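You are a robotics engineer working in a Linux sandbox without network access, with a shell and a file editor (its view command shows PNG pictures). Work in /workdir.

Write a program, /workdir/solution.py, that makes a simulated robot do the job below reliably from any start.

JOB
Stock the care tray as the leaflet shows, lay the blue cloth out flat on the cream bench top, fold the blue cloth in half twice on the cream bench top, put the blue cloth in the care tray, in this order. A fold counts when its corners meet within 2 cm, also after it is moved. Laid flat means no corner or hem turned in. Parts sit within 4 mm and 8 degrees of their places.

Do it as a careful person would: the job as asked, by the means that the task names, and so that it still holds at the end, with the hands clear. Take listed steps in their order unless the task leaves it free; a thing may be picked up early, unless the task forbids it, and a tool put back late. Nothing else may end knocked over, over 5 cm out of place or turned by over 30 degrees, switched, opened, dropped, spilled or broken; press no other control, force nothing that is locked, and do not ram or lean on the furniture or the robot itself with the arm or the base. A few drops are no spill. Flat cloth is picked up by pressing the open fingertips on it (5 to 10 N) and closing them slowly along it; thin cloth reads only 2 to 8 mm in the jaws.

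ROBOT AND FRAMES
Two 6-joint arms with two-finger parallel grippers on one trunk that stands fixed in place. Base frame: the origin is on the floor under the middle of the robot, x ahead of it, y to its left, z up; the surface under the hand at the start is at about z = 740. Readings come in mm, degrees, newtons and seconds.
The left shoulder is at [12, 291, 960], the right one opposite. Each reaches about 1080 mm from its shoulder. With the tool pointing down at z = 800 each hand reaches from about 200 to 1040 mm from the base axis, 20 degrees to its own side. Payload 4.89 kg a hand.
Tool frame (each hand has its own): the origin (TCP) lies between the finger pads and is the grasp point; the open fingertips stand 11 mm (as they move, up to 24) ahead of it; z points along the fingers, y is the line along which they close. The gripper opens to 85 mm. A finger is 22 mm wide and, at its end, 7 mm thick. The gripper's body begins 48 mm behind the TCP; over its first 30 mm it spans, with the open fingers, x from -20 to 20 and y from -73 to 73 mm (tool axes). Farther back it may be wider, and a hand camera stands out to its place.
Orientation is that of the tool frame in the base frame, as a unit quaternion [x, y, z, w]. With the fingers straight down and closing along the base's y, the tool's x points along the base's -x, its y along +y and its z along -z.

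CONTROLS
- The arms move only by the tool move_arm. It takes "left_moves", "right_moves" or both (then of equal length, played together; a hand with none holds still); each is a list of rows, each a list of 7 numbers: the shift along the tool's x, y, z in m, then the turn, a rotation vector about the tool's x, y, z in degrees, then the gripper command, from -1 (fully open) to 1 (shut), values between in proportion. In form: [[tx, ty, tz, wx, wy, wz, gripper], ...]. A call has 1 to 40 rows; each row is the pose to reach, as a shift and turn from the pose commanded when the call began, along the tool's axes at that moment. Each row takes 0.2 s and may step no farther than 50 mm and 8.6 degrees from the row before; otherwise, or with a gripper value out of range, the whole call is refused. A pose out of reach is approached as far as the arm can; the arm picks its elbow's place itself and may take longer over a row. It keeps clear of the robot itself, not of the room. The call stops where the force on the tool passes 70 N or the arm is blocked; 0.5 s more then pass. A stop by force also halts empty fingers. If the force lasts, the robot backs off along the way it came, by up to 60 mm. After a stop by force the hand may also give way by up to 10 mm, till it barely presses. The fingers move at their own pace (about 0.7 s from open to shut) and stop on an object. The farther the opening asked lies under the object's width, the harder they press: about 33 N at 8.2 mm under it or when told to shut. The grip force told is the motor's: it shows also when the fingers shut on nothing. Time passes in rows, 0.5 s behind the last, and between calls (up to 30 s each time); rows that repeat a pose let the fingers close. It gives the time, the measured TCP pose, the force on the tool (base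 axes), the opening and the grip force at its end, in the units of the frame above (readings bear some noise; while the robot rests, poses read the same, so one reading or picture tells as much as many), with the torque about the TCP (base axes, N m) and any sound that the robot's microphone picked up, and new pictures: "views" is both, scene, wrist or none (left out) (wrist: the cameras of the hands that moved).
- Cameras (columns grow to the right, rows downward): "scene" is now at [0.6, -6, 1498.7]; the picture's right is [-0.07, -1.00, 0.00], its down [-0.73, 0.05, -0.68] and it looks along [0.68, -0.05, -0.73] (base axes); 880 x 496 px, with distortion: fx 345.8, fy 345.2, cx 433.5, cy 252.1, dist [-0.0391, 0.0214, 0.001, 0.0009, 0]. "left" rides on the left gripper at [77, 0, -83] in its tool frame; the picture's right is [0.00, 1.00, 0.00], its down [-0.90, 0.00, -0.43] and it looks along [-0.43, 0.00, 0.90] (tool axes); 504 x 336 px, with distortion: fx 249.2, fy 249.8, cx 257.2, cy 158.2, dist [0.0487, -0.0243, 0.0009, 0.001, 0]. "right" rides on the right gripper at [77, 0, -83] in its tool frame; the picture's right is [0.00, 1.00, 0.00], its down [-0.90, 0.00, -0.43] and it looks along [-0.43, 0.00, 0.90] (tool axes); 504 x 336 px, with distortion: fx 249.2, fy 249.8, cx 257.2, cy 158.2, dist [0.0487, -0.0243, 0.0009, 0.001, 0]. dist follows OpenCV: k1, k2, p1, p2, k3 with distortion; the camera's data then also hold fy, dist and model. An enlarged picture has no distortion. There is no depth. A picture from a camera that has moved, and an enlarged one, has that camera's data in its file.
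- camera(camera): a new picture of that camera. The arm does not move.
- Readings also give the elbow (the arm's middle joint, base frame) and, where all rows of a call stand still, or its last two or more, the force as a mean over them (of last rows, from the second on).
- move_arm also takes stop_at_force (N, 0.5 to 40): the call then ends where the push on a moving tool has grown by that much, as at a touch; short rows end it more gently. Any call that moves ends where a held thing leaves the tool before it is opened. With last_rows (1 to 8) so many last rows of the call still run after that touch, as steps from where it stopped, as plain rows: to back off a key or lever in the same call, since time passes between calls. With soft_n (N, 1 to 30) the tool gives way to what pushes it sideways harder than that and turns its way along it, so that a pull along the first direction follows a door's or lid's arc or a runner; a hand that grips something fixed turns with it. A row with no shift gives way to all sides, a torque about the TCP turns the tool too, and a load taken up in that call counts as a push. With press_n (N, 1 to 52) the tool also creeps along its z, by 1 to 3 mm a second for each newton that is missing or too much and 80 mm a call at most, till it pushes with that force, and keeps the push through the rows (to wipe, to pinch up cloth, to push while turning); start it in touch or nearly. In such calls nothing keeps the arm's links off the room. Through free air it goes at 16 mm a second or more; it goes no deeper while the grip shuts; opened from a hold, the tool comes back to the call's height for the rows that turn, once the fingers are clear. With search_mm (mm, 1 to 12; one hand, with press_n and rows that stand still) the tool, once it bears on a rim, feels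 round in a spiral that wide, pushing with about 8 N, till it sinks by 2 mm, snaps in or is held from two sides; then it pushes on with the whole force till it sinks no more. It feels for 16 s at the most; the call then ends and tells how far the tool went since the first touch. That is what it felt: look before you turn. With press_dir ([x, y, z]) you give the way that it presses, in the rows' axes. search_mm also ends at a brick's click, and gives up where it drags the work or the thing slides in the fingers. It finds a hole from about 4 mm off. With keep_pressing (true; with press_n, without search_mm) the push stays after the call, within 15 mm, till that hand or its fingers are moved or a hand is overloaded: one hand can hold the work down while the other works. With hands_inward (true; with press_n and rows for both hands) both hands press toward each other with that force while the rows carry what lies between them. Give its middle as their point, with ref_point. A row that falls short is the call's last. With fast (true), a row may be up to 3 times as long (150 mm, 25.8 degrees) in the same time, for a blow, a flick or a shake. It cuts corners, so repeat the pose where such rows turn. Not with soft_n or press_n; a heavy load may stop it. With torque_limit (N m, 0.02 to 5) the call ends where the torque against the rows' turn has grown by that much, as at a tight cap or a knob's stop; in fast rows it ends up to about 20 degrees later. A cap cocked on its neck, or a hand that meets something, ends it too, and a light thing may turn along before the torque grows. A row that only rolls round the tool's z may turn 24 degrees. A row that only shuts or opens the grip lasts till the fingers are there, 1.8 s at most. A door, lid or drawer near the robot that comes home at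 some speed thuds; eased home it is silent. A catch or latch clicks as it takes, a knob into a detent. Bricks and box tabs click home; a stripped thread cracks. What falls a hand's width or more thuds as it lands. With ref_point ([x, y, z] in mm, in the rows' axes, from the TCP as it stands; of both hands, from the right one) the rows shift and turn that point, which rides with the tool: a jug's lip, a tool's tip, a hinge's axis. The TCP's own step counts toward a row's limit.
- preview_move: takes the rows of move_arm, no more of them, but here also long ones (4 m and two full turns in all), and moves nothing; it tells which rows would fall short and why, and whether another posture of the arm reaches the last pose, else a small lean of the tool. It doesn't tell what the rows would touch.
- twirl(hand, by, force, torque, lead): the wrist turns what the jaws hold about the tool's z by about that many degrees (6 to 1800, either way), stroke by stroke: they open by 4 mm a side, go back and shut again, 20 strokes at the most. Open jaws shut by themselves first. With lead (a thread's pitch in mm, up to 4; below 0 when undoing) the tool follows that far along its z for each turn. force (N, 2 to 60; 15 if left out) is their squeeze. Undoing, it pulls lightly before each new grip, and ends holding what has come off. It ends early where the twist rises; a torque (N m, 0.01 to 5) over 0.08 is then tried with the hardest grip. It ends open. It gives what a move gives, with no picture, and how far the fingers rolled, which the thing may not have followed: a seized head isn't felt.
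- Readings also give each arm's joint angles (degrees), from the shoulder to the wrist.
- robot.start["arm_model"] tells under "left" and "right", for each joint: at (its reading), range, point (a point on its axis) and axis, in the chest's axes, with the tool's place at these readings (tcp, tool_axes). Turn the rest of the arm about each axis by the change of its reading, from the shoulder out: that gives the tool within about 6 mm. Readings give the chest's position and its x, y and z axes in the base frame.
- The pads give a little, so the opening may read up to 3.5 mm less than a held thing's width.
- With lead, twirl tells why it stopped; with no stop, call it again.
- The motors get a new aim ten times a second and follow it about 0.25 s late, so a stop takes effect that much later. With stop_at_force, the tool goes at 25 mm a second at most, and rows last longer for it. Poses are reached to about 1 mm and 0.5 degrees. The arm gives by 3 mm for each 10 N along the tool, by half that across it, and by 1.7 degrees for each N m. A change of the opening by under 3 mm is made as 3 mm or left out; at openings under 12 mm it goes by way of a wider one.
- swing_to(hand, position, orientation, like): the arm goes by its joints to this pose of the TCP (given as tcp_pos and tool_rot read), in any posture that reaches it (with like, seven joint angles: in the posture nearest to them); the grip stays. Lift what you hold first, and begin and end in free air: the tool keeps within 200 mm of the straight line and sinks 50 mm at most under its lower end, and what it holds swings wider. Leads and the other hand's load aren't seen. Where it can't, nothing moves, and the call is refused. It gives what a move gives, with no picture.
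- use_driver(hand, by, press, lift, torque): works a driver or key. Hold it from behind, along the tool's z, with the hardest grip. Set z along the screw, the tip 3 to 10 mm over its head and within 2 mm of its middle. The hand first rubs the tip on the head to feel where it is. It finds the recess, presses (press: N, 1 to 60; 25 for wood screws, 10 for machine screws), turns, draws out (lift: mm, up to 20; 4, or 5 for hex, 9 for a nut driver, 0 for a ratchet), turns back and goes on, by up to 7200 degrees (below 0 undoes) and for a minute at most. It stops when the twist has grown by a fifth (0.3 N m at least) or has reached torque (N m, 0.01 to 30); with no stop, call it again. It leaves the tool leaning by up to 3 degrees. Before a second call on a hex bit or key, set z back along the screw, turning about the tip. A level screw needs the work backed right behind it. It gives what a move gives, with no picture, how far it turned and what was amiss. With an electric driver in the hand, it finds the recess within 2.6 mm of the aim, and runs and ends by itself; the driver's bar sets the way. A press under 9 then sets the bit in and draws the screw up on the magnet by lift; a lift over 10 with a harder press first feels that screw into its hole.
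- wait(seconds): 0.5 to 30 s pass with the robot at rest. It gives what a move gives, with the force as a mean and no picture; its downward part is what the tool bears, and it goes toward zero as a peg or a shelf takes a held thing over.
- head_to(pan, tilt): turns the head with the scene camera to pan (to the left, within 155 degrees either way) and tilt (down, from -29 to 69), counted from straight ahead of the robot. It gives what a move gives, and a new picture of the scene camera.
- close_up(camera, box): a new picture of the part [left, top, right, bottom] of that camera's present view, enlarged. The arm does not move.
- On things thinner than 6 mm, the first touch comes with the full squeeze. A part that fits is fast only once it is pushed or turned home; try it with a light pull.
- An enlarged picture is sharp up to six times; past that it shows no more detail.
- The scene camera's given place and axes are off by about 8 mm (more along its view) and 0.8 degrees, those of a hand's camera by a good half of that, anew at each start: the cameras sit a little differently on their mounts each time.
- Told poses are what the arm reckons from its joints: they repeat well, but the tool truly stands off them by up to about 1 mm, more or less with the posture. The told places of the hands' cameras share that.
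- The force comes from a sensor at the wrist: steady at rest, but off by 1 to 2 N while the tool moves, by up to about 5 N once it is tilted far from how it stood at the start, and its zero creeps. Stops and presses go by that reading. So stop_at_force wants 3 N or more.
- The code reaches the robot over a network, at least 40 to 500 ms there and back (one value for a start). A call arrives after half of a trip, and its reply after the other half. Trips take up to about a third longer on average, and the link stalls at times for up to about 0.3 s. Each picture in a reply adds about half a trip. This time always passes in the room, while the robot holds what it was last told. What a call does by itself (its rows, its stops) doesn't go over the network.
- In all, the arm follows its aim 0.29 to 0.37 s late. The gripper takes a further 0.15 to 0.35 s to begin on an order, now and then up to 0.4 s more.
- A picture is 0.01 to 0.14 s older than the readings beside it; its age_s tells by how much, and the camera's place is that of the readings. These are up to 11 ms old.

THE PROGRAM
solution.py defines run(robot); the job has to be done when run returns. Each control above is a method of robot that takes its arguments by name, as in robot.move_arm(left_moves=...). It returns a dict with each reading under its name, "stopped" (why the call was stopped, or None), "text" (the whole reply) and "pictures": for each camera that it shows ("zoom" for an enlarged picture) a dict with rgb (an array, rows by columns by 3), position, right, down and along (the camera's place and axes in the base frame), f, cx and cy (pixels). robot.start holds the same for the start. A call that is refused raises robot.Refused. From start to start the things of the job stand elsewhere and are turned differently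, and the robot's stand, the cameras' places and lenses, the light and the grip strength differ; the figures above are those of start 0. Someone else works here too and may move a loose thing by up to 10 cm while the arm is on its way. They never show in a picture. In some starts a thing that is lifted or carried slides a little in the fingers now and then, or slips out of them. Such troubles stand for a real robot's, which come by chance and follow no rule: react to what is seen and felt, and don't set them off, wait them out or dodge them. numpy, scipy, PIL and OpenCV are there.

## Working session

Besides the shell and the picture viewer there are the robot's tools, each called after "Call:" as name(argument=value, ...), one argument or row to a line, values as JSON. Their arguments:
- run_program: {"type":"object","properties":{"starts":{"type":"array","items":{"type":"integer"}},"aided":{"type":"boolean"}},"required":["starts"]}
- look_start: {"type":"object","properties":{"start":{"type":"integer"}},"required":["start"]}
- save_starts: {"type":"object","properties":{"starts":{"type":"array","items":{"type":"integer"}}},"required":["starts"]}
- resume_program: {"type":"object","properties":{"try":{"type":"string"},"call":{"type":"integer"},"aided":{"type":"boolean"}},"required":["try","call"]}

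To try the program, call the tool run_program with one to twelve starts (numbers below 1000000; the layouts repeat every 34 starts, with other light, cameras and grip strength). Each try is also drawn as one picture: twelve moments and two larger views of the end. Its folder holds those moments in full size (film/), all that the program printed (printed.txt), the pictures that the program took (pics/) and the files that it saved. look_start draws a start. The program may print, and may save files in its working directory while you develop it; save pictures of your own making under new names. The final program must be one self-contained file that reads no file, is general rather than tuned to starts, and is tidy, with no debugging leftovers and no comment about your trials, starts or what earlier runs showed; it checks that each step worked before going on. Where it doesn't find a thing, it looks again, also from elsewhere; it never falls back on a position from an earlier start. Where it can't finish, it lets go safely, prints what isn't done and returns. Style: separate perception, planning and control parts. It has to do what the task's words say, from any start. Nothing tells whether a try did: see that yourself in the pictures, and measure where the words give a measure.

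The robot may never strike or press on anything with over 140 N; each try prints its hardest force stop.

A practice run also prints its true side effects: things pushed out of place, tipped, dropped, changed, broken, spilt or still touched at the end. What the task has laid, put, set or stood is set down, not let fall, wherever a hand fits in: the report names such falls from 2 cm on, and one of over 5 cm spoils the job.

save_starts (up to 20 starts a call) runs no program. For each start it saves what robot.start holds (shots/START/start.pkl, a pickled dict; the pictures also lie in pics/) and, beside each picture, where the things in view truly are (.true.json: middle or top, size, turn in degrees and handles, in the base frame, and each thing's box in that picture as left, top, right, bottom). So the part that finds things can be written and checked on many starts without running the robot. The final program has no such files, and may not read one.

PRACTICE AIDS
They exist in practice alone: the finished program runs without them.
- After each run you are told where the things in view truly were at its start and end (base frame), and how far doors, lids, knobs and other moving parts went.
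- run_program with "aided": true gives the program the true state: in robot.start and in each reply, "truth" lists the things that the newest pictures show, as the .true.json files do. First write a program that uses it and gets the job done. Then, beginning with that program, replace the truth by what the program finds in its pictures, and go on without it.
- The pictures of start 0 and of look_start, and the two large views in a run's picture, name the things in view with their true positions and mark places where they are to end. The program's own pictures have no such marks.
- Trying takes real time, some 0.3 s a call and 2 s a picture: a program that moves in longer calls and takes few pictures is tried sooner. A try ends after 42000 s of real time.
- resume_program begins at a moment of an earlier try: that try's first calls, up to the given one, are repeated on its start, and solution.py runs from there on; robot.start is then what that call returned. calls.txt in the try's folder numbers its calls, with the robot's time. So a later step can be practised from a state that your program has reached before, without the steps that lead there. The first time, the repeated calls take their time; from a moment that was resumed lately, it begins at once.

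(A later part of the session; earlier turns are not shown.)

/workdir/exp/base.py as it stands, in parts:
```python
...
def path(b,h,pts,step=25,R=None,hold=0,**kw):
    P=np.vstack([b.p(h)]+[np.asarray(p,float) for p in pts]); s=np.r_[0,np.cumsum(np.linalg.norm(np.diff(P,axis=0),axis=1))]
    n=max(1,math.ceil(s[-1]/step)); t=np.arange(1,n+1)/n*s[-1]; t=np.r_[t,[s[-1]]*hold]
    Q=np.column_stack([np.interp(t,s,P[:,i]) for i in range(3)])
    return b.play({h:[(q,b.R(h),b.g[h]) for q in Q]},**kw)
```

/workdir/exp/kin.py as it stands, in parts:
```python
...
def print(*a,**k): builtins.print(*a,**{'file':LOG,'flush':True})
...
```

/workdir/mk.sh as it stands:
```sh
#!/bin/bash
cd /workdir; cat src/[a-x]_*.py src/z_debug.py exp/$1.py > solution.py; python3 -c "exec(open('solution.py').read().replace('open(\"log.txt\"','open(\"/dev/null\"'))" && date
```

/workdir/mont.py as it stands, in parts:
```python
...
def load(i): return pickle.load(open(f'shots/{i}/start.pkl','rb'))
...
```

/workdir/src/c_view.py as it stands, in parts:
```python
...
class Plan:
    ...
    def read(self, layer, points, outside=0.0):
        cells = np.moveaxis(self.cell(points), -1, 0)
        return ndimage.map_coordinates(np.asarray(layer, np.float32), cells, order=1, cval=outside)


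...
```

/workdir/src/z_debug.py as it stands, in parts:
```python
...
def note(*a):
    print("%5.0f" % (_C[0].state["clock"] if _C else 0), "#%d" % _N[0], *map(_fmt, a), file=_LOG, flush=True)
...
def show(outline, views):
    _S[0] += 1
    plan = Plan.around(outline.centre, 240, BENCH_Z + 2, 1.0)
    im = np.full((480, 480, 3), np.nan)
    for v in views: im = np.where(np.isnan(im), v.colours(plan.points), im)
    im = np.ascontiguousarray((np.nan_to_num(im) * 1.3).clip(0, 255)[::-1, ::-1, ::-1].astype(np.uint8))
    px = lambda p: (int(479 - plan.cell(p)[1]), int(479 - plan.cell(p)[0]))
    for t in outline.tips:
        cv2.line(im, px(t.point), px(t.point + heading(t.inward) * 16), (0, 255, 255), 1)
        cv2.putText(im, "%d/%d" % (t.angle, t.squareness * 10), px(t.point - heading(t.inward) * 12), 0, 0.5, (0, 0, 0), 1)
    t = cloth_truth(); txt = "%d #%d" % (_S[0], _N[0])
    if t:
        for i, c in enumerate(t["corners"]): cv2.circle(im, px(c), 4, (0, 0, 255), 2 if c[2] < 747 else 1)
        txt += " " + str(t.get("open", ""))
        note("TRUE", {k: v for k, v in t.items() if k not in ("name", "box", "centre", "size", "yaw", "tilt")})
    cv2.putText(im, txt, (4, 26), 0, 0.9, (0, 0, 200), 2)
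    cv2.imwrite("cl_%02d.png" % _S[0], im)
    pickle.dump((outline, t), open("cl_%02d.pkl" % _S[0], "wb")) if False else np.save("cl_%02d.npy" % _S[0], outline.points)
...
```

```bash
cd /workdir && cat src/p_stock.py
```

```text
# ======================================================================================
# The steps of the job
# ======================================================================================

class Survey:
    """Finds the things and keeps the world up to date."""

    def __init__(self, control):
        self.control, self.world, self.references = control, control.world, {}

    def reference(self, view):
        if view.camera not in self.references:
            self.references[view.camera] = bench_colour(view)
        return bench_colour_in(view, self.references[view.camera])

    def first_look(self):
        control, world = self.control, self.world
        control.rest()
        world.bench = find_bench(control.turn_head((720, 0, BENCH_Z)))
        view = control.turn_head(world.bench.point(250, -100))
        world.leaflet = find_leaflet(view, world.bench, self.reference(view))
        self.find_tray()
        self.calibrate()
        view = control.look("scene")
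        world.bench = find_bench(view)
        world.leaflet = find_leaflet(view, world.bench, self.reference(view))

    def find_tray(self):
        """From the head, and from other angles of the head if it is not seen at once."""
        control, world = self.control, self.world
        for aside in (None, -300, 300):
            view = control.look("scene") if aside is None else control.turn_head(world.bench.point(250, aside))
            rough = spot_tray(view, world.bench, self.reference(view))
            if rough is None:
                continue
            close = control.enlarge(view, rough.centre, 200)
            if not world.empty_holes():
                yaw = rough.yaw if abs(wrap(rough.yaw - world.tray.yaw)) < 90 else rough.yaw + 180
                world.tray = Tray(rough.centre, yaw)
                return
            score, tray = max((match_holes(close, Tray(rough.centre, rough.yaw + turn), world.empty_holes(), 25, 7)
                               for turn in (0, 180)), key=lambda match: match[0])
            if score > 0.3:
                world.tray = fit_tray([close], [tray], world.empty_holes(), control.mounts)[0]
                return
        raise Trouble("the care tray was not found")

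    def calibrate(self):
        """Finds how the cameras sit on their mounts from several views of the tray."""
        control, world = self.control, self.world
        tray, views, guesses = world.tray, [], []
        corners = [tray.point(u, v, 35) for u in (-155, 155) for v in (-112, 112)]
        for hand in HANDS:
            arm = control.arms[hand]
            target = tray.point(45, 0, 35)
            facing = bearing(target - arm.base)
            for turn, distance, sight in ((-85, 290, (-18, 0)), (-40, 400, (-15, 20)), (0, 250, (-18, 0)),
                                          (0, 430, (-30, 0)), (40, 400, (-15, -20)), (85, 290, (-18, 0))):
                pose = arm.viewpoint(target, distance, facing + turn, sight)
                if pose is None or pose.p[2] < BENCH_Z + 150 or control.travel(hand, pose, FULL_OPENING):
                    continue
                whole = control.look(hand)
                view = control.enlarge(whole, corners, 12)
                score, guess = match_holes(view, tray, LEAFLET_ORDER, 40, 4)
                if score > 0.3:
                    views.append(view)
                    guesses.append(guess)
                if distance > 420 or hand not in self.references:
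                    self.references[hand] = bench_colour(whole)
            control.rest([hand])
        cameras = [hand for hand in HANDS if sum(view.camera == hand for view in views) >= 2]
        if not cameras:
            raise Trouble("the hand cameras did not see the care tray")
        world.tray, control.mounts, _ = fit_tray(views, guesses, LEAFLET_ORDER, control.mounts, cameras)
        close = control.look_closely("scene", corners, 20)
        guess = match_holes(close, tray, LEAFLET_ORDER, 25, 4)[1]
        control.mounts = fit_tray([close], [guess], LEAFLET_ORDER, control.mounts, ["scene"], world.tray)[1]

    def spot_items(self, view, kinds, plan):
        """Notes those of the kinds that the view shows upright on the bench."""
        for kind in kinds:
            score, item = spot_item(view, self.reference(view), kind, self.world.resting_places(plan, kind))
            if score > 0.5:
                self.world.items[kind] = item

    def find_items(self):
        """Looks over the bench round the tray from the head."""
        control, world = self.control, self.world
        whole = control.look("scene")
        cloth = spot_cloth(whole, self.reference(whole), world.bench)
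        world.heap = None if cloth is None else cloth[::15] + UP * 5
        middle = world.bench.local(world.tray.centre)[1]
        corners = [world.bench.point(u, middle + v, z) for u in (0, 560) for v in (-560, 260) for z in (0, 110)]
        view = control.enlarge(whole, corners)
        self.spot_items(view, world.empty_holes(), Plan(np.min(corners, 0), np.max(corners, 0), BENCH_Z, 3.5))

    def overlook(self, target, distance=380, sights=(-25, -5)):
        """Brings a hand's camera over the target. Returns that hand, or None."""
        control = self.control
        for hand in sorted(HANDS, key=lambda hand: apart(control.arms[hand].base, target)):
            arm = control.arms[hand]
            for sight in sights:
                pose = arm.viewpoint(target, distance, bearing(target - arm.base), (sight, 0))
                if pose:
                    control.rest([OTHER[hand]])
                    if not control.travel(hand, pose, FULL_OPENING):
                        return hand
        return None

    def search(self, kind, last_seen):
        """Looks for an item, upright or lying: first where it was last, then all over the bench."""
        control, world = self.control, self.world
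        across = world.bench.local(world.tray.centre)[1]
        targets = [world.bench.point(u, across + v) for v in (-270, 0, -500, 230) for u in (350, 140)]
        for target in ([] if last_seen is None else [at(last_seen, BENCH_Z)]) + targets:
            hand = world.bench.inset(target) > -100 and self.overlook(target)
            if not hand:
                continue
            whole, found = control.look(hand), []
            places = world.resting_places(Plan.around(target, 210, BENCH_Z, 3.5), kind, True)
            for axes in ((UP,), [heading(yaw) for yaw in range(0, 360, 15)]):
                score, guess = spot_item(whole, self.reference(whole), kind, places, axes)
                note("search", kind.name, score, guess and (guess.foot, guess.axis))
                if score > 0.25:
                    found.append(self.measure(hand, guess, 12, whole)[1:])
            item, share = max(found, key=lambda each: each[1], default=(None, 0))
            if share > 0.72:
                world.items[kind] = item
                return item
        return None

    def measure(self, hand, known, search, whole=None):
        """Measures an item within search of its known place. Returns the view, the item or None, and the share seen."""
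        control, kind = self.control, known.kind
        view = control.enlarge(whole or control.look(hand), [known.foot, known.foot + known.axis * kind.height],
                               search + kind.radius)
        places = self.world.resting_places(Plan.around(middle_of(known), search, BENCH_Z, 1.5), kind, True)
        axes = [UP] if upright(known) else [heading(bearing(known.axis) + turn) for turn in range(-12, 13, 4)]
        item, share = locate_item(view, self.reference(view), kind, places, axes, known)
        t = truth(kind.name)
        note("measure", kind.name, share, item and (item.foot, item.axis), t and item and middle_of(item) - t["centre"])
        if item and upright(item):
            item = Item(kind, at(item.foot, BENCH_Z + self.world.tray.support(item.foot)), UP)
        return view, item if share > 0.52 else None, share

    def check_tray(self, hand):
        """Measures the tray again from a hand near it, also if it has been moved. False if it is not seen."""
        control, world = self.control, self.world
        whole, empty = control.look(hand), world.empty_holes()
        for guess in (world.tray, None):
            guess = guess or match_holes(whole, world.tray, empty, 120, 20)[1]
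            view = control.enlarge(whole, [guess.point(u, v, 30) for u in (40, 155) for v in (-112, 112)], 10)
            tray, _, share = fit_tray([view], [guess], empty, control.mounts)
            t = truth("care tray")
            note("tray", share, tray.point(105, 0) - world.tray.point(105, 0), tray.yaw, t and (tray.centre - t["centre"], t["yaw"]))
            if share > 0.15:
                world.tray = tray
                return True
        return False


class Handling:
    """Takes, carries and puts down the items."""

    def __init__(self, control, survey):
        self.control, self.survey, self.world = control, survey, control.world
        self.skin, self.last_seen = None, {}

    def take(self, hand, item, pose_for):
        """Grips an item, measured once more from over it; pose_for gives the hand's pose for the item."""
        control, kind = self.control, item.kind
        pose = pose_for(item)
        rise = max(kind.height * item.axis[2] + item.foot[2] - pose.p[2], 0) + 45
        if control.travel(hand, Pose(pose.p + UP * rise, pose.R), open_for(kind)):
            return False
        del self.world.items[kind]
        self.last_seen[kind] = item.foot
        _, seen, _ = self.survey.measure(hand, item, 20)
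        if not seen or apart(seen.foot, item.foot) > 12:
            return False
        pose = pose_for(seen)
        control.move({hand: [Pose(pose.p + UP * (rise - 15), pose.R)]})
        if not control.move({hand: [pose]}, 15, stop_at_force=8):
            control.move({hand: [pose]})
            if self.close_on(hand, seen):
                self.skin = item_skin(self.look_at_load(hand), control.carried(hand))
                return True
        self.let_go(hand, kind)
        return False

    def close_on(self, hand, item):
        control = self.control
        control.grip([hand], 2 * item.kind.radius - 9)
        note("grip", control.opening(hand), control.state[hand + "_grip_force"])
        pose = control.pose(hand)
        control.loads[hand] = Item(item.kind, pose.R.T @ (item.foot - pose.p) * (1, 0, 1), pose.R.T @ item.axis)
        return self.gripping(hand)

    def gripping(self, hand):
        control = self.control
        return (abs(control.opening(hand) - 2 * control.loads[hand].kind.radius + 1) < 3.5
                and control.state[hand + "_grip_force"] > 8)

    def look_at_load(self, hand):
        item = self.control.carried(hand)
        ends = [item.foot - item.axis * 35, item.foot + item.axis * item.kind.height]
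        return self.control.look_closely(hand, ends, item.kind.radius + 8)

    def check_load(self, hand):
        """Looks how far the held item has slid in the fingers. None if it is gone."""
        control, load = self.control, self.control.loads[hand]
        self.last_seen[load.kind] = control.carried(hand).foot
        if not self.gripping(hand):
            note("LOST", control.opening(hand))
            return None
        slide = item_slide(self.look_at_load(hand), control.carried(hand), self.skin)
        t, known = truth(load.kind.name), control.carried(hand)
        if abs(slide) > 2: note(" held", slide, "true", t and (control.pose(hand).R.T @ (t["centre"] - middle_of(known)), t["tilt"], t["yaw"]))
        if abs(slide) > 2:
            control.loads[hand] = Item(load.kind, load.foot - slide * load.axis, load.axis)
        return slide

    def carry(self, hand, goal):
        """Lifts the held item and takes it to the pose that goal gives. False if it is no longer held well."""
        control = self.control
        stopped = control.lift([hand], max(20.0, BENCH_Z + Tray.RIM + 14 - control.carried(hand).foot[2]), 15)
        slide = self.check_load(hand)
        if stopped or slide is None or slide > 12:
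            return False
        stopped = control.travel(hand, goal(), pace=28)
        slide = self.check_load(hand)
        if stopped and slide is not None:
            stopped = control.travel(hand, goal(), pace=28)
        return slide is not None and not stopped

    def holding_over(self, hand, foot, axes):
        """The hand's pose that has the held item's foot at that place."""
        return Pose(foot - axes @ self.control.loads[hand].foot, axes)

    def put_down(self, hand):
        """Lowers what the hand holds till it rests, and lets go."""
        control = self.control
        item, now = control.carried(hand), control.pose(hand)
        self.last_seen[item.kind] = item.foot
        if self.gripping(hand):
            drop = item.foot[2] - BENCH_Z - (0 if upright(item) else item.kind.radius)
            control.move({hand: [Pose(now.p - UP * (drop + 4), now.R)]}, 6, stop_at_force=4)
        self.let_go(hand, item.kind)

    def let_go(self, hand, kind):
        self.control.grip([hand], open_for(kind))
        self.control.loads[hand] = None
        self.control.lift([hand], kind.height - kind.hold + 50)

    def take_upright(self, item, grasp):
        return self.take(grasp.hand, item, lambda seen: grasp_pose(seen.kind, seen.foot, grasp.yaw, grasp.pitch))

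    def relay(self, item):
        """Moves an item that no hand can take to its hole from where it stands."""
        plan = plan_relay(self.control.arms, self.world, item)
        note("relay", plan)
        if plan:
            grasp, place = plan
            self.control.rest([OTHER[grasp.hand]])
            if self.take_upright(item, grasp):
                axes = tool_axes(grasp.seat_yaw, grasp.pitch)
                self.carry(grasp.hand, lambda: self.holding_over(grasp.hand, place + UP * 30, axes))
                self.put_down(grasp.hand)

    def right(self, item):
        """Stands a lying item up, or at least lays it where it can be stood up."""
        plan = plan_righting(self.control.arms, self.world, item)
        note("righting", plan and (plan[0], plan[1].p, plan[1].R[:, 2], plan[2].p, plan[2].R[:, 2]))
        if plan is None:
            del self.world.items[item.kind]
            return
        hand, take, put = plan
        pitch = math.degrees(math.asin(-take.R[2, 0]))
        self.control.rest([OTHER[hand]])
        if self.take(hand, item, lambda seen: lying_grasp(
                seen, yaw_of(take.R) + wrap(bearing(seen.axis) - bearing(item.axis)), pitch)):
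            self.carry(hand, lambda: Pose(put.p + UP * 40, put.R))
            self.put_down(hand)


class Stocking(Handling):
    """Puts the items into their holes in the leaflet's order."""

    def run(self):
        self.survey.find_items()
        for kind in self.world.empty_holes():
            if kind not in self.world.items:
                self.survey.search(kind, None)
        for kind in self.world.empty_holes():
            if not any(self.attempt(kind) for _ in range(9)):
                raise Trouble(f"the {kind.name} is not in its hole")

    def attempt(self, kind):
        control, world = self.control, self.world
        item = world.items.get(kind) or self.survey.search(kind, self.last_seen.get(kind))
        if not item:
            raise Trouble(f"the {kind.name} was not found")
        if not upright(item):
            self.right(item)
            return False
        seat = world.tray.hole(kind, Tray.FLOOR)
        plans = plan_grasps(control.arms, world, item, seat)
        if not plans:
            self.relay(item)
            return False
        hand = plans[0].hand
        control.rest([OTHER[hand]])
        label = self.inspect(hand, kind)
        if kind not in world.items:
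            return False
        turn = None if label is None else wrap(world.tray.yaw - 90 - label)
        plans = plan_grasps({hand: control.arms[hand]}, world, world.items[kind], seat, turn)
        if not plans or not self.take_upright(world.items[kind], plans[0]) or not self.seat(kind, plans[0]):
            return False
        if turn is not None:
            self.turn_label(kind, wrap(turn - (plans[0].seat_yaw - plans[0].yaw)))
        if not self.is_seated(hand, kind):
            world.stocked.remove(kind)
            self.last_seen[kind] = seat
        return kind in world.stocked

    def inspect(self, hand, kind):
        """Looks at an item and its neighbours from near by. Returns the bearing of its label, if it has one."""
        control, world = self.control, self.world
        arm, sightings, label = control.arms[hand], [], None
        self.last_seen[kind] = foot = world.items[kind].foot
        for turn, sight in ((0, (-28, 0)), (0, (-5, 36)), (0, (-5, -36)), (70, (-5, 36)), (-70, (-5, -36))):
            pose = arm.viewpoint(foot + UP * 35, 290, bearing(foot - arm.base) + turn, sight)
            if pose is None or control.travel(hand, pose, FULL_OPENING):
                continue
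            whole = control.look(hand)
            self.survey.spot_items(whole, world.empty_holes(), Plan.around(foot, 160, BENCH_Z, 2.5))
            view, item, share = self.survey.measure(hand, world.items[kind], 20, whole)
            if item:
                sightings = [each for each in sightings if apart(each[1].foot, item.foot) < 15] + [(share, item, view)]
                item = world.items[kind] = max(sightings, key=lambda each: each[0])[1]
                foot = item.foot
                if kind.label:
                    label = label_bearing(sum(label_votes(view, self.survey.reference(view), item)
                                              for _, _, view in sightings))
            if (item and (label is not None or not kind.label)) or (not sightings and sight[1]):
                break
        if not sightings:
            del world.items[kind]
        note("label", label, truth(kind.name) and (truth(kind.name)["yaw"] - 90) % 360)
        return label

    def seat(self, kind, grasp):
        control, world, hand = self.control, self.world, grasp.hand
        axes = tool_axes(grasp.seat_yaw, grasp.pitch)

        def over(height):
            return self.holding_over(hand, world.tray.hole(kind, height), axes)

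        if self.carry(hand, lambda: over(Tray.RIM + 14)):
            for attempt in range(3):
                self.survey.check_tray(hand)
                if apart(control.pose(hand).p, over(0).p) > 10 and control.travel(hand, over(Tray.RIM + 14), pace=28):
                    break
                for _ in range(2):
                    control.move({hand: [over(Tray.BLOCK_TOP + 4)]}, 15)
                control.move({hand: [over(Tray.FLOOR - 3)]}, 4, stop_at_force=5)
                note("down", control.pose(hand).p - over(Tray.FLOOR).p, control.force(hand))
                if attempt and control.pose(hand).p[2] > over(Tray.FLOOR + 8).p[2]:
                    control.play({hand: [control.pose(hand)] * 3}, press_n=8, search_mm=5,
                                 press_dir=(axes.T @ -UP).tolist())
                    note("spiral", control.pose(hand).p - over(Tray.FLOOR).p, control.force(hand))
                if control.pose(hand).p[2] < over(Tray.FLOOR + 8).p[2]:
                    world.stocked.append(kind)
                    self.let_go(hand, kind)
                    return True
                control.lift([hand], 20)
                if self.check_load(hand) is None:
                    break
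            if self.gripping(hand):
                place = world.roomy_places(control.pose(hand).p, kind)[0]
                control.travel(hand, self.holding_over(hand, place + UP * 30, axes), pace=28)
        self.put_down(hand)
        return False

    def is_seated(self, hand, kind):
        seated = Item(kind, self.world.tray.hole(kind, Tray.FLOOR), UP)
        view = self.control.look_closely(hand, [seated.foot, seated.foot + UP * kind.height], kind.radius + 15)
        item, share = fit_item(view, seated, (1, 1, 3), 0.7, BENCH_Z + Tray.BLOCK_TOP + 3)
        good = share > 0.55 and norm(item.foot - seated.foot) < 5.5
        if not good or share < 0.75: note("seated", share, item.foot - seated.foot, item.axis)
        return good

    def turn_label(self, kind, turn):
        """Turns a seated item in its hole, stroke by stroke, till its label faces as the tray's does."""
        control, world = self.control, self.world
        seat = world.tray.hole(kind, Tray.FLOOR)
        for _ in range(4):
            stroke = abs(turn) > 4 and plan_stroke(control.arms, world, kind, turn)
            if not stroke:
                return
            hand, pitch, first, last = stroke
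            note("stroke", stroke)
            control.rest([OTHER[hand]])
            if control.travel(hand, grasp_pose(kind, seat, first, pitch, kind.height - kind.hold + 35), open_for(kind)):
                return
            if not control.move({hand: [grasp_pose(kind, seat, first, pitch)]}, 15, stop_at_force=8):
                control.grip([hand], 2 * kind.radius - 5)
                count = math.ceil(abs(last - first) / 7.5)
                poses = [grasp_pose(kind, seat, yaw, pitch, 2) for yaw in np.linspace(first, last, count + 1)]
                control.play({hand: poses + [grasp_pose(kind, seat, last, pitch)]})
                turn -= last - first
            self.let_go(hand, kind)
```

```bash
cd /workdir && python3 - <<'E'
import re
s=open('src/z_debug.py').read()
s=s.replace('t["corners"]','t["own_corners"]').replace('t.get("open", "")','t.get("lies_open", "")')
s=s.replace('''note("TRUE", {k: v for k, v in t.items() if k not in ("name", "box", "centre", "size", "yaw", "tilt")})''','''note("TRUE", t.get("lies_open"), np.array(t["own_corners"]))''')
open('src/z_debug.py','w').write(s)
E
python3 - <<'E'
import json
d=json.load(open('/workdir/shots/12/pics/000_scene.true.json')) if __import__('os').path.exists('/workdir/shots/12/pics/000_scene.true.json') else None
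import glob
f=glob.glob('/workdir/shots/12/**/*.true.json',recursive=True);print(f)
d=json.load(open(f[0]))
for t in (d if isinstance(d,list) else d.get('things',d)):
    if 'cloth' in str(t)[:80]: print(t)
E
./mk.sh c1; cat lg.sh; cat exp/e8.py; cat exp/e7.py; cat exp/e6.py
```

```text
['/workdir/shots/12/pics/000_scene.true.json', '/workdir/shots/12/pics/000_right.true.json', '/workdir/shots/12/pics/000_left.true.json']
{'name': 'blue cloth', 'centre': [691.0, 133.0, 760.0], 'corners': [[640.0, 230.0, 745.0], [680.0, 64.0, 747.0], [811.0, 82.0, 741.0], [640.0, 230.0, 745.0]], 'top_z': 799.0, 'own_corners': [[640.0, 230.0, 745.0], [685.0, 139.0, 741.0], [811.0, 82.0, 741.0], [640.0, 160.0, 781.0]], 'lies_open': 0.19, 'box': [336, 249, 395, 294]}
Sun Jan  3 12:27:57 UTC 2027
#!/bin/bash
# usage: lg.sh RUN PATTERN [NLINES]  : filtered logs
cd /workdir; for d in runs/$1; do echo "== ${d#runs/}"; grep -E "$2" $d/log.txt | grep -v "^ *File\|STOP stopped in row .* the force on the tool ch" | sed -E 's/\.0*([], )])/\1/g; s/(worktop|wood|beeswax|touch-up) //; s/^ +//' | cut -c1-${W:-130} | tail -${3:-100}; done
import json
def camto(b,h,c,H,yaw,tilt=0):
    R=tilted(yaw,tilt); sight=R@unit([-0.2,0,0.98])
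    p=np.asarray(c,float)-sight*H-R@[77,0,-83]
    if margin(h,p,R)<10: return False
    follow(b,{h:[(p,R)]},step=48); return True
def run(robot):
    b=Bot(robot); out=[]
    follow(b,{'right':[([450,-480,1080],0)],'left':[([450,520,1080],0)]},step=48)
    r=b.up(robot.head_to(pan=-10,tilt=48)); T={t['name']:t for t in b.st['truth'] if 'centre' in t}
    out.append(('scene',r['pictures']['scene']))
    tr=T['care tray']; c=np.array(tr['centre']); blk=c+dirv(tr['yaw'])*100+[0,0,18]
    out.append(('sz',b.zoom('scene',c+[60,-80,0],330)))
    for h in('right','left'):
        for yaw,tilt,H in[(0,0,260),(80,0,260),(-80,0,260),(0,-15,330),(30,15,230)]:
            if camto(b,h,blk,H,yaw,tilt):
                out.append((f'tray {h} full',b.cam(h),b.p(h),b.R(h))); out.append((f'tray {h} zoom',b.zoom(h,blk,125),b.p(h),b.R(h)))
        if h=='right':
            for n in['worktop oil bottle','wood soap bottle','beeswax jar','touch-up stick','touch-up pen']:
                if n not in T: continue
                p=np.array(T[n]['centre'])
                for yaw,tilt,H in[(0,0,270),(0,-25,290)]:
                    if camto(b,h,p,H,ang(p-BASE[h]),tilt): out.append((n,b.zoom(h,p,70),b.p(h),b.R(h)))
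        follow(b,{h:[([450,-480 if h=='right' else 520,1080],0)]},step=48)
    pickle.dump((T,out),open('data.pkl','wb'))
    rng=np.random.default_rng(int(c[0])); S=[]
    for i in range(70):
        cen=np.array([rng.uniform(550,780),rng.uniform(-150,250),rng.uniform(780,950)]); a=rng.uniform(0,150); D=rng.uniform(70,160); t=rng.uniform(0,12)
        P={'right':(cen-dirv(a)*D/2,leaned(a,a,t)),'left':(cen+dirv(a)*D/2,leaned(a+180,a+180,t))}
        tr={}
        for h,sg in(('right',-1),('left',1)):
            p,R=P[h]; Rm=down(a/2 if h=='right' else (a-180)/2)
            tr[h]=[(p+dirv(a)*sg*200,Rm,0.0),(p+dirv(a)*sg*120,R,0.0)]+[(p+dirv(a)*sg*k,R,0.0) for k in(60,40,30,20,10,0)]
        try: r=robot.preview_move(**{h+'_moves':b.rows(h,tr[h]) for h in tr}); S.append((tr,{k:v for k,v in r.items() if k!='pictures'}))
        except Exception as e: S.append((tr,{'text':'EXC '+str(e)}))
    pickle.dump(S,open('prev.pkl','wb'))
def run(robot):
    b=Bot(robot); b.cam('scene'); b.say()
    C=corners(b); hem=C.mean(0); v=unit((C[0]+C[3]-C[1]-C[2])*[1,1,0]); u=dirv(ang(v)-90)
    pl=hem-u*15; pr=hem-u*128; D=113+2
    pinchR(b,pairposes(pr,pl,14),w=40); b.say('pinch2'); log(b.st['left_joint angles'],b.st['right_joint angles'])
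    c=(pr+pl)/2; rid=ang(u)
    pairpath(b,c,rid,D,rid-90,[(0,60),(0,165)],t=14,step=25,hold=1); b.say('hang2'); log(gaps(b))
    pairpath(b,[620,200],60,D,-30,[(220,160),(210,145)],t=14); scenezoom(b,[760,110]);  b.say('hang2'); log(gaps(b))
    pairpath(b,[620,200],60,D,-30,[(150,110),(30,25),(0,4)],t=14); b.say('laid2'); tipzoom(b,['left','right'])
    release(b,['left','right'],36); follow(b,{'right':[([500,-130,900],45)],'left':[([750,400,900],-115)]},step=48); park(b); scenezoom(b,[690,160],130); b.say('fold2'); log(gaps(b))
def run(robot):
    b=Bot(robot); b.cam('scene'); b.say()
    C=corners(b); cen=C.mean(0); d=unit((cen-C[0])*[1,1,0]); p=C[0]+d*35; y=ang(d)
    R=down(y); b.g['left']=gcmd(24)
    follow(b,{'left':[(tcp_for(p,R,60),R)]},step=45); follow(b,{'left':[(tcp_for(p,R,0),R)]},step=20); tipzoom(b,['left'])
    b.play({'left':[(b.p('left'),b.R('left'),g) for g in [gcmd(24)]*3+[gcmd(55)]]},press_n=7); b.say('spread'); tipzoom(b,['left'])
    follow(b,{'left':[(b.p('left')+[0,0,60],R)]}); tipzoom(b,['left'])
    park(b); scenezoom(b,cen); b.say('ironed')
    C=corners(b); mr=(C[1]+C[2])/2; ml=(C[0]+C[3])/2; u=unit((ml-mr)*[1,1,0])
    pr,pl=mr+u*15,ml-u*15; D=np.linalg.norm((pl-pr)[:2])+1
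    pinchR(b,pairposes(pr,pl),w=36); b.say('pinch1'); tipzoom(b,['left','right'])
    c=(pr+pl)/2; rid=ang(u)
    pairpath(b,c,rid,D,rid-90,[(0,60),(0,165)],step=25,hold=3); scenezoom(b,c); b.say('hang1')
    pairpath(b,[620,160],90,D,0,[(200,150),(150,110),(30,25),(0,4)]); b.say('laid1')
    release(b,['left','right'],36); park(b); scenezoom(b,[700,160]); b.say('fold1'); log(gaps(b))
```

Call:
run_program(
  starts=[1,2,3,4,5,6],
  aided=true,
)

```text
start 1: the program ran to its end; ended at 171 s after 97 calls; force stops 0; side effects: none; picture: runs/018_start1/film.png
truly, at the start (base frame, mm): care tray middle [660.0, -220.0, 760.0], turned -90.0 degrees; worktop oil bottle middle [703.0, -525.0, 793.0], turned -90.0 degrees; wood soap bottle middle [539.0, -427.0, 789.0], turned -2.0 degrees; beeswax jar middle [886.0, -215.0, 766.0], turned -69.0 degrees; touch-up stick middle [895.0, -307.0, 775.0], turned -139.0 degrees; touch-up pen middle [897.0, -132.0, 776.0], turned -73.0 degrees; blue cloth middle [661.0, 143.0, 757.0], its own corners [[657.0, 269.0, 741.0], [666.0, 164.0, 740.0], [752.0, 32.0, 741.0], [601.0, 159.0, 741.0]], 26% lying open; cream bench top top [880.0, -50.0, 740.0], turned -90.0 degrees; care tray top [660.0, -174.0, 746.0], turned -90.0 degrees
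truly, at the end (base frame, mm): care tray middle [660.0, -220.0, 760.0], turned -90.0 degrees; worktop oil bottle middle [703.0, -525.0, 793.0], turned -90.0 degrees; wood soap bottle middle [539.0, -427.0, 789.0], turned -2.0 degrees; beeswax jar middle [886.0, -215.0, 766.0], turned -69.0 degrees; touch-up stick middle [895.0, -307.0, 775.0], turned -139.0 degrees; touch-up pen middle [897.0, -132.0, 776.0], turned -73.0 degrees; blue cloth middle [920.0, 13.0, 758.0], its own corners [[912.0, 31.0, 741.0], [892.0, -13.0, 741.0], [879.0, -10.0, 774.0], [861.0, 74.0, 741.0]], 18% lying open; cream bench top top [880.0, -50.0, 740.0], turned -90.0 degrees; care tray top [660.0, -174.0, 746.0], turned -90.0 degrees; care kit leaflet middle [1058.0, -144.0, 873.0], turned -95.0 degrees

start 2: the program ran to its end; ended at 82 s after 63 calls; force stops 0; side effects: none; picture: runs/018_start2/film.png
truly, at the start (base frame, mm): care tray middle [654.0, -105.0, 760.0], turned -93.0 degrees; worktop oil bottle middle [717.0, -393.0, 793.0], turned -23.0 degrees; wood soap bottle middle [629.0, -412.0, 789.0], turned -64.0 degrees; beeswax jar middle [867.0, -240.0, 766.0], turned -28.0 degrees; touch-up stick middle [845.0, 21.0, 775.0], turned -83.0 degrees; touch-up pen middle [809.0, 86.0, 776.0], turned -92.0 degrees; blue cloth middle [702.0, 305.0, 757.0], its own corners [[629.0, 402.0, 741.0], [664.0, 311.0, 743.0], [813.0, 267.0, 741.0], [689.0, 310.0, 780.0]], 19% lying open; cream bench top top [880.0, 100.0, 740.0], turned -90.0 degrees; care tray top [657.0, -59.0, 746.0], turned -93.0 degrees
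truly, at the end (base frame, mm): care tray middle [654.0, -105.0, 760.0], turned -93.0 degrees; worktop oil bottle middle [717.0, -393.0, 793.0], turned -23.0 degrees; wood soap bottle middle [629.0, -412.0, 789.0], turned -64.0 degrees; beeswax jar middle [867.0, -240.0, 766.0], turned -28.0 degrees; touch-up stick middle [845.0, 21.0, 775.0], turned -83.0 degrees; touch-up pen middle [809.0, 86.0, 776.0], turned -92.0 degrees; blue cloth middle [642.0, 291.0, 750.0], its own corners [[544.0, 114.0, 744.0], [637.0, 344.0, 741.0], [719.0, 435.0, 744.0], [642.0, 354.0, 742.0]], 35% lying open; cream bench top top [880.0, 100.0, 740.0], turned -90.0 degrees; care tray top [657.0, -59.0, 746.0], turned -93.0 degrees

start 3: the program ran to its end; ended at 61 s after 53 calls; force stops 0; side effects: none; picture: runs/018_start3/film.png
truly, at the start (base frame, mm): care tray middle [660.0, 20.0, 760.0], turned -84.0 degrees; worktop oil bottle middle [848.0, -160.0, 793.0], turned 93.0 degrees; wood soap bottle middle [830.0, -77.0, 789.0], turned -95.0 degrees; beeswax jar middle [670.0, -195.0, 766.0], turned 24.0 degrees; touch-up stick middle [783.0, -199.0, 775.0], turned -11.0 degrees; touch-up pen middle [814.0, 35.0, 776.0], turned -77.0 degrees; blue cloth middle [683.0, 417.0, 759.0], its own corners [[677.0, 545.0, 744.0], [655.0, 428.0, 741.0], [767.0, 329.0, 741.0], [648.0, 416.0, 785.0]], 19% lying open; cream bench top top [880.0, 200.0, 740.0], turned -90.0 degrees; care tray top [655.0, 66.0, 746.0], turned -84.0 degrees
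truly, at the end (base frame, mm): care tray middle [660.0, 20.0, 760.0], turned -84.0 degrees; worktop oil bottle middle [848.0, -160.0, 793.0], turned 93.0 degrees; wood soap bottle middle [830.0, -77.0, 789.0], turned -95.0 degrees; beeswax jar middle [670.0, -195.0, 766.0], turned 24.0 degrees; touch-up stick middle [783.0, -199.0, 775.0], turned -11.0 degrees; touch-up pen middle [814.0, 35.0, 776.0], turned -77.0 degrees; blue cloth middle [683.0, 417.0, 759.0], its own corners [[677.0, 545.0, 744.0], [655.0, 428.0, 741.0], [767.0, 329.0, 741.0], [648.0, 416.0, 785.0]], 19% lying open; cream bench top top [880.0, 200.0, 740.0], turned -90.0 degrees; care tray top [655.0, 66.0, 746.0], turned -84.0 degrees

start 4: the program ran to its end; ended at 312 s after 169 calls; force stops 0; side effects: none; picture: runs/018_start4/film.png
truly, at the start (base frame, mm): care tray middle [640.0, -70.0, 760.0], turned -96.0 degrees; worktop oil bottle middle [858.0, -146.0, 793.0], turned -87.0 degrees; wood soap bottle middle [714.0, -287.0, 789.0], turned 97.0 degrees; beeswax jar middle [537.0, -362.0, 766.0], turned 64.0 degrees; touch-up stick middle [835.0, 27.0, 775.0], turned -139.0 degrees; touch-up pen middle [859.0, -16.0, 776.0], turned -117.0 degrees; blue cloth middle [676.0, 261.0, 756.0], its own corners [[654.0, 382.0, 745.0], [667.0, 281.0, 740.0], [799.0, 201.0, 749.0], [592.0, 263.0, 741.0]], 28% lying open; cream bench top top [880.0, 100.0, 740.0], turned -90.0 degrees; care tray top [645.0, -25.0, 746.0], turned -96.0 degrees
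truly, at the end (base frame, mm): care tray middle [640.0, -70.0, 760.0], turned -96.0 degrees; worktop oil bottle middle [858.0, -146.0, 793.0], turned -87.0 degrees; wood soap bottle middle [714.0, -287.0, 789.0], turned 97.0 degrees; beeswax jar middle [537.0, -362.0, 766.0], turned 64.0 degrees; touch-up stick middle [835.0, 27.0, 775.0], turned -139.0 degrees; touch-up pen middle [859.0, -16.0, 776.0], turned -117.0 degrees; blue cloth middle [740.0, 341.0, 743.0], its own corners [[942.0, 382.0, 741.0], [764.0, 171.0, 741.0], [542.0, 314.0, 742.0], [702.0, 531.0, 747.0]], 88% lying open; cream bench top top [880.0, 100.0, 740.0], turned -90.0 degrees; care tray top [645.0, -25.0, 746.0], turned -96.0 degrees

start 5: the program ran to its end; ended at 186 s after 129 calls; force stops 0; side effects: none; picture: runs/018_start5/film.png
truly, at the start (base frame, mm): care tray middle [641.0, -109.0, 760.0], turned 94.0 degrees; worktop oil bottle middle [837.0, -325.0, 793.0], turned 130.0 degrees; wood soap bottle middle [842.0, -204.0, 789.0], turned 120.0 degrees; beeswax jar middle [608.0, -474.0, 766.0], turned 176.0 degrees; touch-up stick middle [729.0, -373.0, 775.0], turned 6.0 degrees; touch-up pen middle [857.0, 44.0, 776.0], turned -121.0 degrees; blue cloth middle [648.0, 224.0, 760.0], its own corners [[657.0, 347.0, 743.0], [669.0, 245.0, 741.0], [715.0, 99.0, 741.0], [623.0, 270.0, 785.0]], 20% lying open; cream bench top top [880.0, 50.0, 740.0], turned -90.0 degrees; care tray top [644.0, -155.0, 746.0], turned 94.0 degrees; care kit leaflet middle [1036.0, -197.0, 873.0], turned -104.0 degrees
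truly, at the end (base frame, mm): care tray middle [641.0, -109.0, 760.0], turned 94.0 degrees; worktop oil bottle middle [837.0, -325.0, 793.0], turned 130.0 degrees; wood soap bottle middle [842.0, -204.0, 789.0], turned 120.0 degrees; beeswax jar middle [608.0, -474.0, 766.0], turned 176.0 degrees; touch-up stick middle [729.0, -373.0, 775.0], turned 6.0 degrees; touch-up pen middle [857.0, 44.0, 776.0], turned -121.0 degrees; blue cloth middle [648.0, 223.0, 760.0], its own corners [[663.0, 349.0, 744.0], [669.0, 245.0, 741.0], [715.0, 99.0, 741.0], [622.0, 270.0, 784.0]], 20% lying open; cream bench top top [880.0, 50.0, 740.0], turned -90.0 degrees; care tray top [644.0, -155.0, 746.0], turned 94.0 degrees

start 6: the program ran to its end; ended at 320 s after 153 calls; force stops 0; side effects: none; picture: runs/018_start6/film.png
truly, at the start (base frame, mm): care tray middle [684.0, -160.0, 760.0], turned -91.0 degrees; worktop oil bottle middle [868.0, -189.0, 793.0], turned -43.0 degrees; wood soap bottle middle [795.0, -368.0, 789.0], turned -171.0 degrees; beeswax jar middle [632.0, -370.0, 766.0], turned -156.0 degrees; touch-up stick middle [781.0, -466.0, 775.0], turned -48.0 degrees; touch-up pen middle [936.0, -128.0, 776.0], turned -121.0 degrees; blue cloth middle [698.0, 180.0, 756.0], its own corners [[686.0, 300.0, 743.0], [708.0, 211.0, 741.0], [780.0, 75.0, 741.0], [709.0, 238.0, 779.0]], 24% lying open; cream bench top top [930.0, 0.0, 740.0], turned -90.0 degrees; care tray top [684.0, -114.0, 746.0], turned -91.0 degrees
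truly, at the end (base frame, mm): care tray middle [684.0, -160.0, 760.0], turned -91.0 degrees; worktop oil bottle middle [868.0, -189.0, 793.0], turned -43.0 degrees; wood soap bottle middle [795.0, -368.0, 789.0], turned -171.0 degrees; beeswax jar middle [632.0, -370.0, 766.0], turned -156.0 degrees; touch-up stick middle [781.0, -466.0, 775.0], turned -48.0 degrees; touch-up pen middle [936.0, -128.0, 776.0], turned -121.0 degrees; blue cloth middle [862.0, 256.0, 743.0], its own corners [[790.0, 69.0, 741.0], [945.0, 264.0, 741.0], [942.0, 438.0, 743.0], [680.0, 308.0, 741.0]], 75% lying open; cream bench top top [930.0, 0.0, 740.0], turned -90.0 degrees; care tray top [684.0, -114.0, 746.0], turned -91.0 degrees
```

```bash
cd /workdir && W=170 ./lg.sh '018_*' 'site|TRAIL|SPREAD|pinched|Error|Trouble|kite|NOWAY|SHORT|STOP|FLAT' 60
```

```text
== 018_start1
53 #49 site [700.3,145,740] -7.50 ([600.3,5,740] -97.5)
61 #53 TRAIL [748.9,33.9,742] 100.6 0.43 (left)
72 #56 pinched ((left 2.80 2.20 0))
88 #63 kite 411.7
88 #63 SPREAD (([594.8,-18.2,742] 20.2 0) ([710.6,235.6,742] 143.8 0)) 279 (1 {'left': 180, 'right': 0})
104 #67 pinched ((left 3.20 5 0) (right 2 19.1 0))
126 #81 SPREAD (([571.7,126.3,742] 102 0.88) ([824.6,-1.3,742] 79.1 0.52)) 283.2 (-1 {'left': 0, 'right': 0})
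137 #85 pinched ((left 1.60 18.9 0) (right 2 20.7 0))
ValueError: operands could not be broadcast together with shapes (480,480,3) (481,480,3) (480,480,3) 
== 018_start2
52 #49 site [731.2,307.4,740] -45.2 ([551.2,147.4,740] -120.2)
60 #53 TRAIL [635.8,404.8,742] 40.1 0.11 (left)
66 #56 pinched ((left 2 28.6 0))
ValueError: operands could not be broadcast together with shapes (480,480,3) (480,481,3) (480,480,3) 
== 018_start3
54 #49 site [712.1,408.5,740] -38 ([552.1,228.5,740] -113)
ValueError: operands could not be broadcast together with shapes (480,480,3) (480,481,3) (480,480,3) 
== 018_start4
54 #49 site [739.9,329.2,740] -37.8 ([539.9,169.2,740] -112.8)
60 #53 TRAIL [801.7,195.9,742] 86.9 0.02 (left)
67 #56 pinched ((left 1.50 33.4 0))
86 #63 kite 363.2
86 #63 SPREAD (([537.4,161.5,742] 67.8 0) ([591.4,467.2,742] 108.4 0.22)) 310.4 (-1 {'left': 0, 'right': 0})
97 #67 pinched ((left 8.50 27.9 0) (right 1.90 32.9 0))
127 #86 SPREAD (([781.2,248.6,742] 113 0.70) ([834.7,530.3,742] 95.8 0.93)) 286.7 None
127 #86 TRAIL [834.7,530.3,742] 95.8 0.93 (left)
138 #89 pinched ((left 2.20 2.80 0))
160 #102 kite 405.9
160 #102 SPREAD (([720.9,514.8,742] 95 0.10) ([527,299.2,742] 122.8 0)) 289.9 (-1 {'left': 0, 'right': 0})
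176 #106 pinched ((left 2.20 12.8 0) (right 6.30 27.8 0))
201 #119 TRAIL [707.1,518.2,742] 42 0 (left)
208 #122 pinched ((left 1.90 34.6 0))
226 #129 kite 392.7
226 #129 SPREAD (([546.4,154.1,742] 39.3 0) ([588.8,434.3,742] 103.2 0)) 283.3 (-1 {'left': 0, 'right': 0})
241 #133 pinched ((left 3 12.2 0) (right 1.90 34.8 0))
264 #148 TRAIL [545.4,285.2,742] 48.5 0 (left)
271 #151 pinched ((left 1.90 34.6 0))
286 #158 kite 394.6
286 #158 SPREAD (([540.4,150.5,742] 31.2 0) ([587.3,412,742] 108.2 0)) 265.7 (-1 {'left': 0, 'right': 0})
299 #162 pinched ((left 1.90 34.7 0) (right 1.90 34.6 0))
raise Trouble("the cloth is not laid out flat")
<run_path>.Trouble: the cloth is not laid out flat
== 018_start5
56 #49 site [729.2,303.6,740] -37.5 ([549.2,123.6,740] -112.5)
62 #53 TRAIL [726.3,291.1,742] 92.3 0.28 (left)
69 #56    STOP stopped in row 3 (left hand): the held thing left the tool; the commanded pose is now the measured one
69 #56 pinched ((left 0 26.1 0))
78 #63 TRAIL [726,291.1,742] 92.8 0.28 (left)
85 #66 pinched ((left 0 26.6 0))
94 #73 TRAIL [726.2,291.5,742] 92.3 0.28 (left)
101 #76 pinched ((left 0 26.8 0))
110 #83 TRAIL [726.2,293.3,742] 91.3 0.37 (left)
117 #86 pinched ((left 0 26.7 0))
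126 #93 TRAIL [726.3,296.2,742] 93.9 0.31 (left)
133 #96 pinched ((left 0 25.3 0))
142 #103 TRAIL [725,299.1,742] 96.3 0.30 (left)
149 #106 pinched ((left 0 23.9 0))
158 #113 TRAIL [725.9,292.1,742] 87.8 0.24 (left)
165 #116 pinched ((left 0 24.9 0))
174 #123 TRAIL [726.9,292.6,742] 86.4 0.23 (left)
180 #126 pinched ((left 0 20.5 0))
raise Trouble("the cloth is not laid out flat")
<run_path>.Trouble: the cloth is not laid out flat
== 018_start6
64 #49 site [796,263.4,740] -45.2 ([596,103.4,740] -120.2)
74 #53 TRAIL [732.9,36.3,742] 86.5 0.08 (left)
85 #56 pinched ((left 2.10 32.4 0))
102 #63 kite 345.7
102 #63 TRAIL [793.9,370.5,742] 78.2 0 (left)
112 #66 pinched ((left 2.10 32.5 0))
132 #73 kite 375.1
132 #73 SPREAD (([599.4,84,742] 41.3 0) ([796,299.7,742] 111.1 0)) 291.9 (1 {'left': 180, 'right': 0})
150 #77 pinched ((left 6.90 3.40 0) (right 2.10 10.9 0))
151 #78    STOP stopped in row 4 (left hand): the held thing left the tool; the commanded pose is now the measured one
171 #89 TRAIL [570.1,110.3,742] 48.7 0 (left)
181 #92 pinched ((left 1.50 32.5 0))
199 #99 kite 383.9
199 #99 SPREAD (([584.4,95.1,742] 23.2 0) ([794.8,311,742] 113.8 0.07)) 301.5 (1 {'left': 180, 'right': 0})
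216 #103 pinched ((left 1.50 2.90 0) (right 1.50 32.2 0))
218 #104    STOP stopped in row 4 (left hand): the held thing left the tool; the commanded pose is now the measured one
239 #115 TRAIL [563.4,108.1,742] 36.7 0 (left)
248 #118 pinched ((left 2.10 32.9 0))
268 #128 kite 410.4
268 #128 SPREAD (([592.3,85.4,742] 19.7 0) ([828.8,267.5,742] 119.7 0.12)) 298.5 (1 {'left': 180, 'right': 0})
286 #132 pinched ((left 3.90 12.8 0) (right 1.50 33.2 0))
315 #152 SPREAD (([941.9,435.7,742] 92.3 0.96) ([682.2,307.5,742] 101.9 0.72)) 289.6 (-1 {'left': 0, 'right': 0})
320 #153    NOWAY right [396.6,-518.5,1058.7] [692.1,304.8,833.8]
320 #153    NOWAY right [396.6,-518.5,1058.7] [692.1,304.8,833.8]
raise Trouble("the cloth is not laid out flat")
<run_path>.Trouble: the cloth is not laid out flat
```

```bash
cd /workdir && cat tile.py; python3 tile.py v/a.png 6 260 runs/018_start1/cl_*.png runs/018_start2/cl_*.png runs/018_start3/cl_*.png runs/018_start5/cl_*.png; python3 tile.py v/b.png 4 380 runs/018_start4/cl_*.png runs/018_start6/cl_*.png; ls runs/018_start*/cl_*.png | wc -l
```

```text
#!/usr/bin/env python3
import sys, cv2, numpy as np, os
def tile(files,out,cols=2,w=880,label=True):
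    ims=[]
    for f in files:
        im=cv2.imread(f) if isinstance(f,str) else f
        im=cv2.resize(im,(w,int(im.shape[0]*w/im.shape[1])),interpolation=cv2.INTER_AREA if w<im.shape[1] else cv2.INTER_CUBIC)
        if label and isinstance(f,str): cv2.putText(im,os.path.basename(f)[:-4],(4,14),0,0.5,(0,0,255),1)
        ims.append(im)
    h=max(i.shape[0] for i in ims)
    ims=[np.vstack([i,np.zeros((h-i.shape[0],w,3),np.uint8)]) for i in ims]
    while len(ims)%cols: ims.append(np.zeros((h,w,3),np.uint8))
    cv2.imwrite(out,np.vstack([np.hstack(ims[r:r+cols]) for r in range(0,len(ims),cols)]))
if __name__=='__main__':
    tile(sys.argv[4:],sys.argv[1],int(sys.argv[2]),int(sys.argv[3]))
28[ WARN:0@0.031] global loadsave.cpp:275 findDecoder imread_('runs/018_start3/cl_*.png'): can't open/read file: check file path/integrity
Traceback (most recent call last):
  File "/workdir/tile.py", line 15, in <module>
    tile(sys.argv[4:],sys.argv[1],int(sys.argv[2]),int(sys.argv[3]))
    ~~~~^^^^^^^^^^^^^^^^^^^^^^^^^^^^^^^^^^^^^^^^^^^^^^^^^^^^^^^^^^^^
  File "/workdir/tile.py", line 7, in tile
    im=cv2.resize(im,(w,int(im.shape[0]*w/im.shape[1])),interpolation=cv2.INTER_AREA if w<im.shape[1] else cv2.INTER_CUBIC)
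                            ^^^^^^^^
AttributeError: 'NoneType' object has no attribute 'shape'
```

```bash
cd /workdir && python3 tile.py v/a.png 4 380 runs/018_start1/cl_*.png runs/018_start2/cl_*.png runs/018_start5/cl_0[1-3].png; sed -i 's/im = np.full((480, 480, 3), np.nan)/im = np.full(plan.points.shape, np.nan)/' src/z_debug.py; W=170 ./lg.sh '018_start[146]' 'tension|TRUE|touch' 70
```

```text
== 018_start1
61 #53 TRUE 0.26 [[657,269,741],[666,164,740],[752,32,741],[601,159,741]]
65 #55 touch ([0.2,0.1,0.7])
88 #63 TRUE 0.44 [[627,394,747],[687,202,741],[585,-12,757],[643,208,741]]
98 #66 touch ([0.2,0.1,2.3] [-0.5,0,0])
108 #68    tension 0 256.8 0 3.20 2.00
109 #69    tension 6 256.8 2.33 3.20 2.00
126 #81 TRUE 0.71 [[765,326,744],[831,220,741],[830,-4,748],[570,125,742]]
134 #84 touch ([0.2,0.2,0.5] [-0.1,0,0.1])
== 018_start4
60 #53 TRUE 0.28 [[654,382,745],[667,281,740],[799,201,749],[592,263,741]]
65 #55 touch ([1.2,0.8,2.9])
86 #63 TRUE 0.35 [[657,509,741],[663,356,742],[533,160,748],[636,368,762]]
94 #66 touch ([0.2,1,1.2] [0.4,-0.5,0.5])
102 #68    tension 0 290 0 8.10 1.90
103 #69    tension 6 290 -0.05 8.10 1.90
104 #70    tension 12 290 0.02 8.10 1.90
105 #71    tension 18 290 0.04 8.10 1.90
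106 #72    tension 24 290 0.62 8.10 1.90
107 #73    tension 30 290 0.52 8.10 1.90
108 #74    tension 36 290 1.23 8.50 1.90
127 #86 TRUE 0.65 [[837,534,741],[770,401,744],[529,269,744],[784,247,741]]
132 #88 touch ([0.8,0.6,0.4])
160 #102 TRUE 0.39 [[520,163,765],[609,275,741],[722,519,741],[610,377,741]]
170 #105 touch ([0.2,0.4,0.6] [-0.7,-0.8,1])
182 #107    tension 0 262.6 0 2.20 2.20
184 #108    tension 6 262.6 0.06 2.20 2.20
185 #109    tension 12 262.6 0.40 2.20 2.20
186 #110    tension 18 262.6 1.71 2.20 2.20
201 #119 TRUE 0.32 [[518,161,751],[656,252,741],[708,522,741],[660,310,744]]
206 #121 touch ([0.4,0.5,0.3])
226 #129 TRUE 0.36 [[734,508,741],[669,385,740],[541,151,741],[648,395,743]]
234 #132 touch ([0.3,-0.1,4.9] [0.4,-0.1,-0.9])
245 #134    tension 0 261.9 0 3 1.90
246 #135    tension 6 261.9 0.43 3 1.90
248 #136    tension 12 261.9 0.94 3 1.90
264 #148 TRUE 0.40 [[873,519,752],[780,403,741],[539,284,741],[734,462,747]]
269 #150 touch ([0.3,-0.1,0.4])
286 #158 TRUE 0.39 [[730,503,741],[682,377,749],[532,150,746],[585,414,748]]
295 #161 touch ([0.3,-0.2,2.2] [-0.3,-0.5,-0.1])
303 #163    tension 0 234.6 0 1.90 1.90
304 #164    tension 6 234.6 2.32 1.90 1.90
== 018_start6
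74 #53 TRUE 0.24 [[686,300,743],[708,211,741],[780,75,741],[709,238,779]]
80 #55 touch ([-0.2,0.1,3])
102 #63 TRUE 0.47 [[792,374,748],[611,331,741],[654,101,745],[626,221,741]]
109 #65 touch ([-0.2,-0.5,3.5])
132 #73 TRUE 0.44 [[600,84,754],[725,287,741],[673,440,742],[748,292,742]]
144 #76 touch ([0.6,0.3,2.2] [-0.1,-0.1,0.5])
171 #89 TRUE 0.44 [[570,105,749],[731,295,741],[685,446,742],[744,289,744]]
178 #91 touch ([0.1,0,0.2])
199 #99 TRUE 0.47 [[587,90,747],[756,278,741],[665,446,760],[769,298,743]]
210 #102 touch ([0.5,0.6,1.1] [0,0.5,0.4])
239 #115 TRUE 0.48 [[563,103,751],[747,268,741],[708,447,776],[763,285,743]]
246 #117 touch ([0.1,0.4,0.4])
268 #128 TRUE 0.54 [[591,84,749],[764,271,741],[770,458,745],[776,289,745]]
280 #131 touch ([-0.4,0.1,3.1] [0.3,0.1,0.5])
290 #133    tension 0 276 0 3.60 1.50
291 #134    tension 6 276 1.77 3.60 1.50
315 #152 TRUE 0.75 [[790,69,741],[945,264,741],[942,438,743],[680,308,741]]
```

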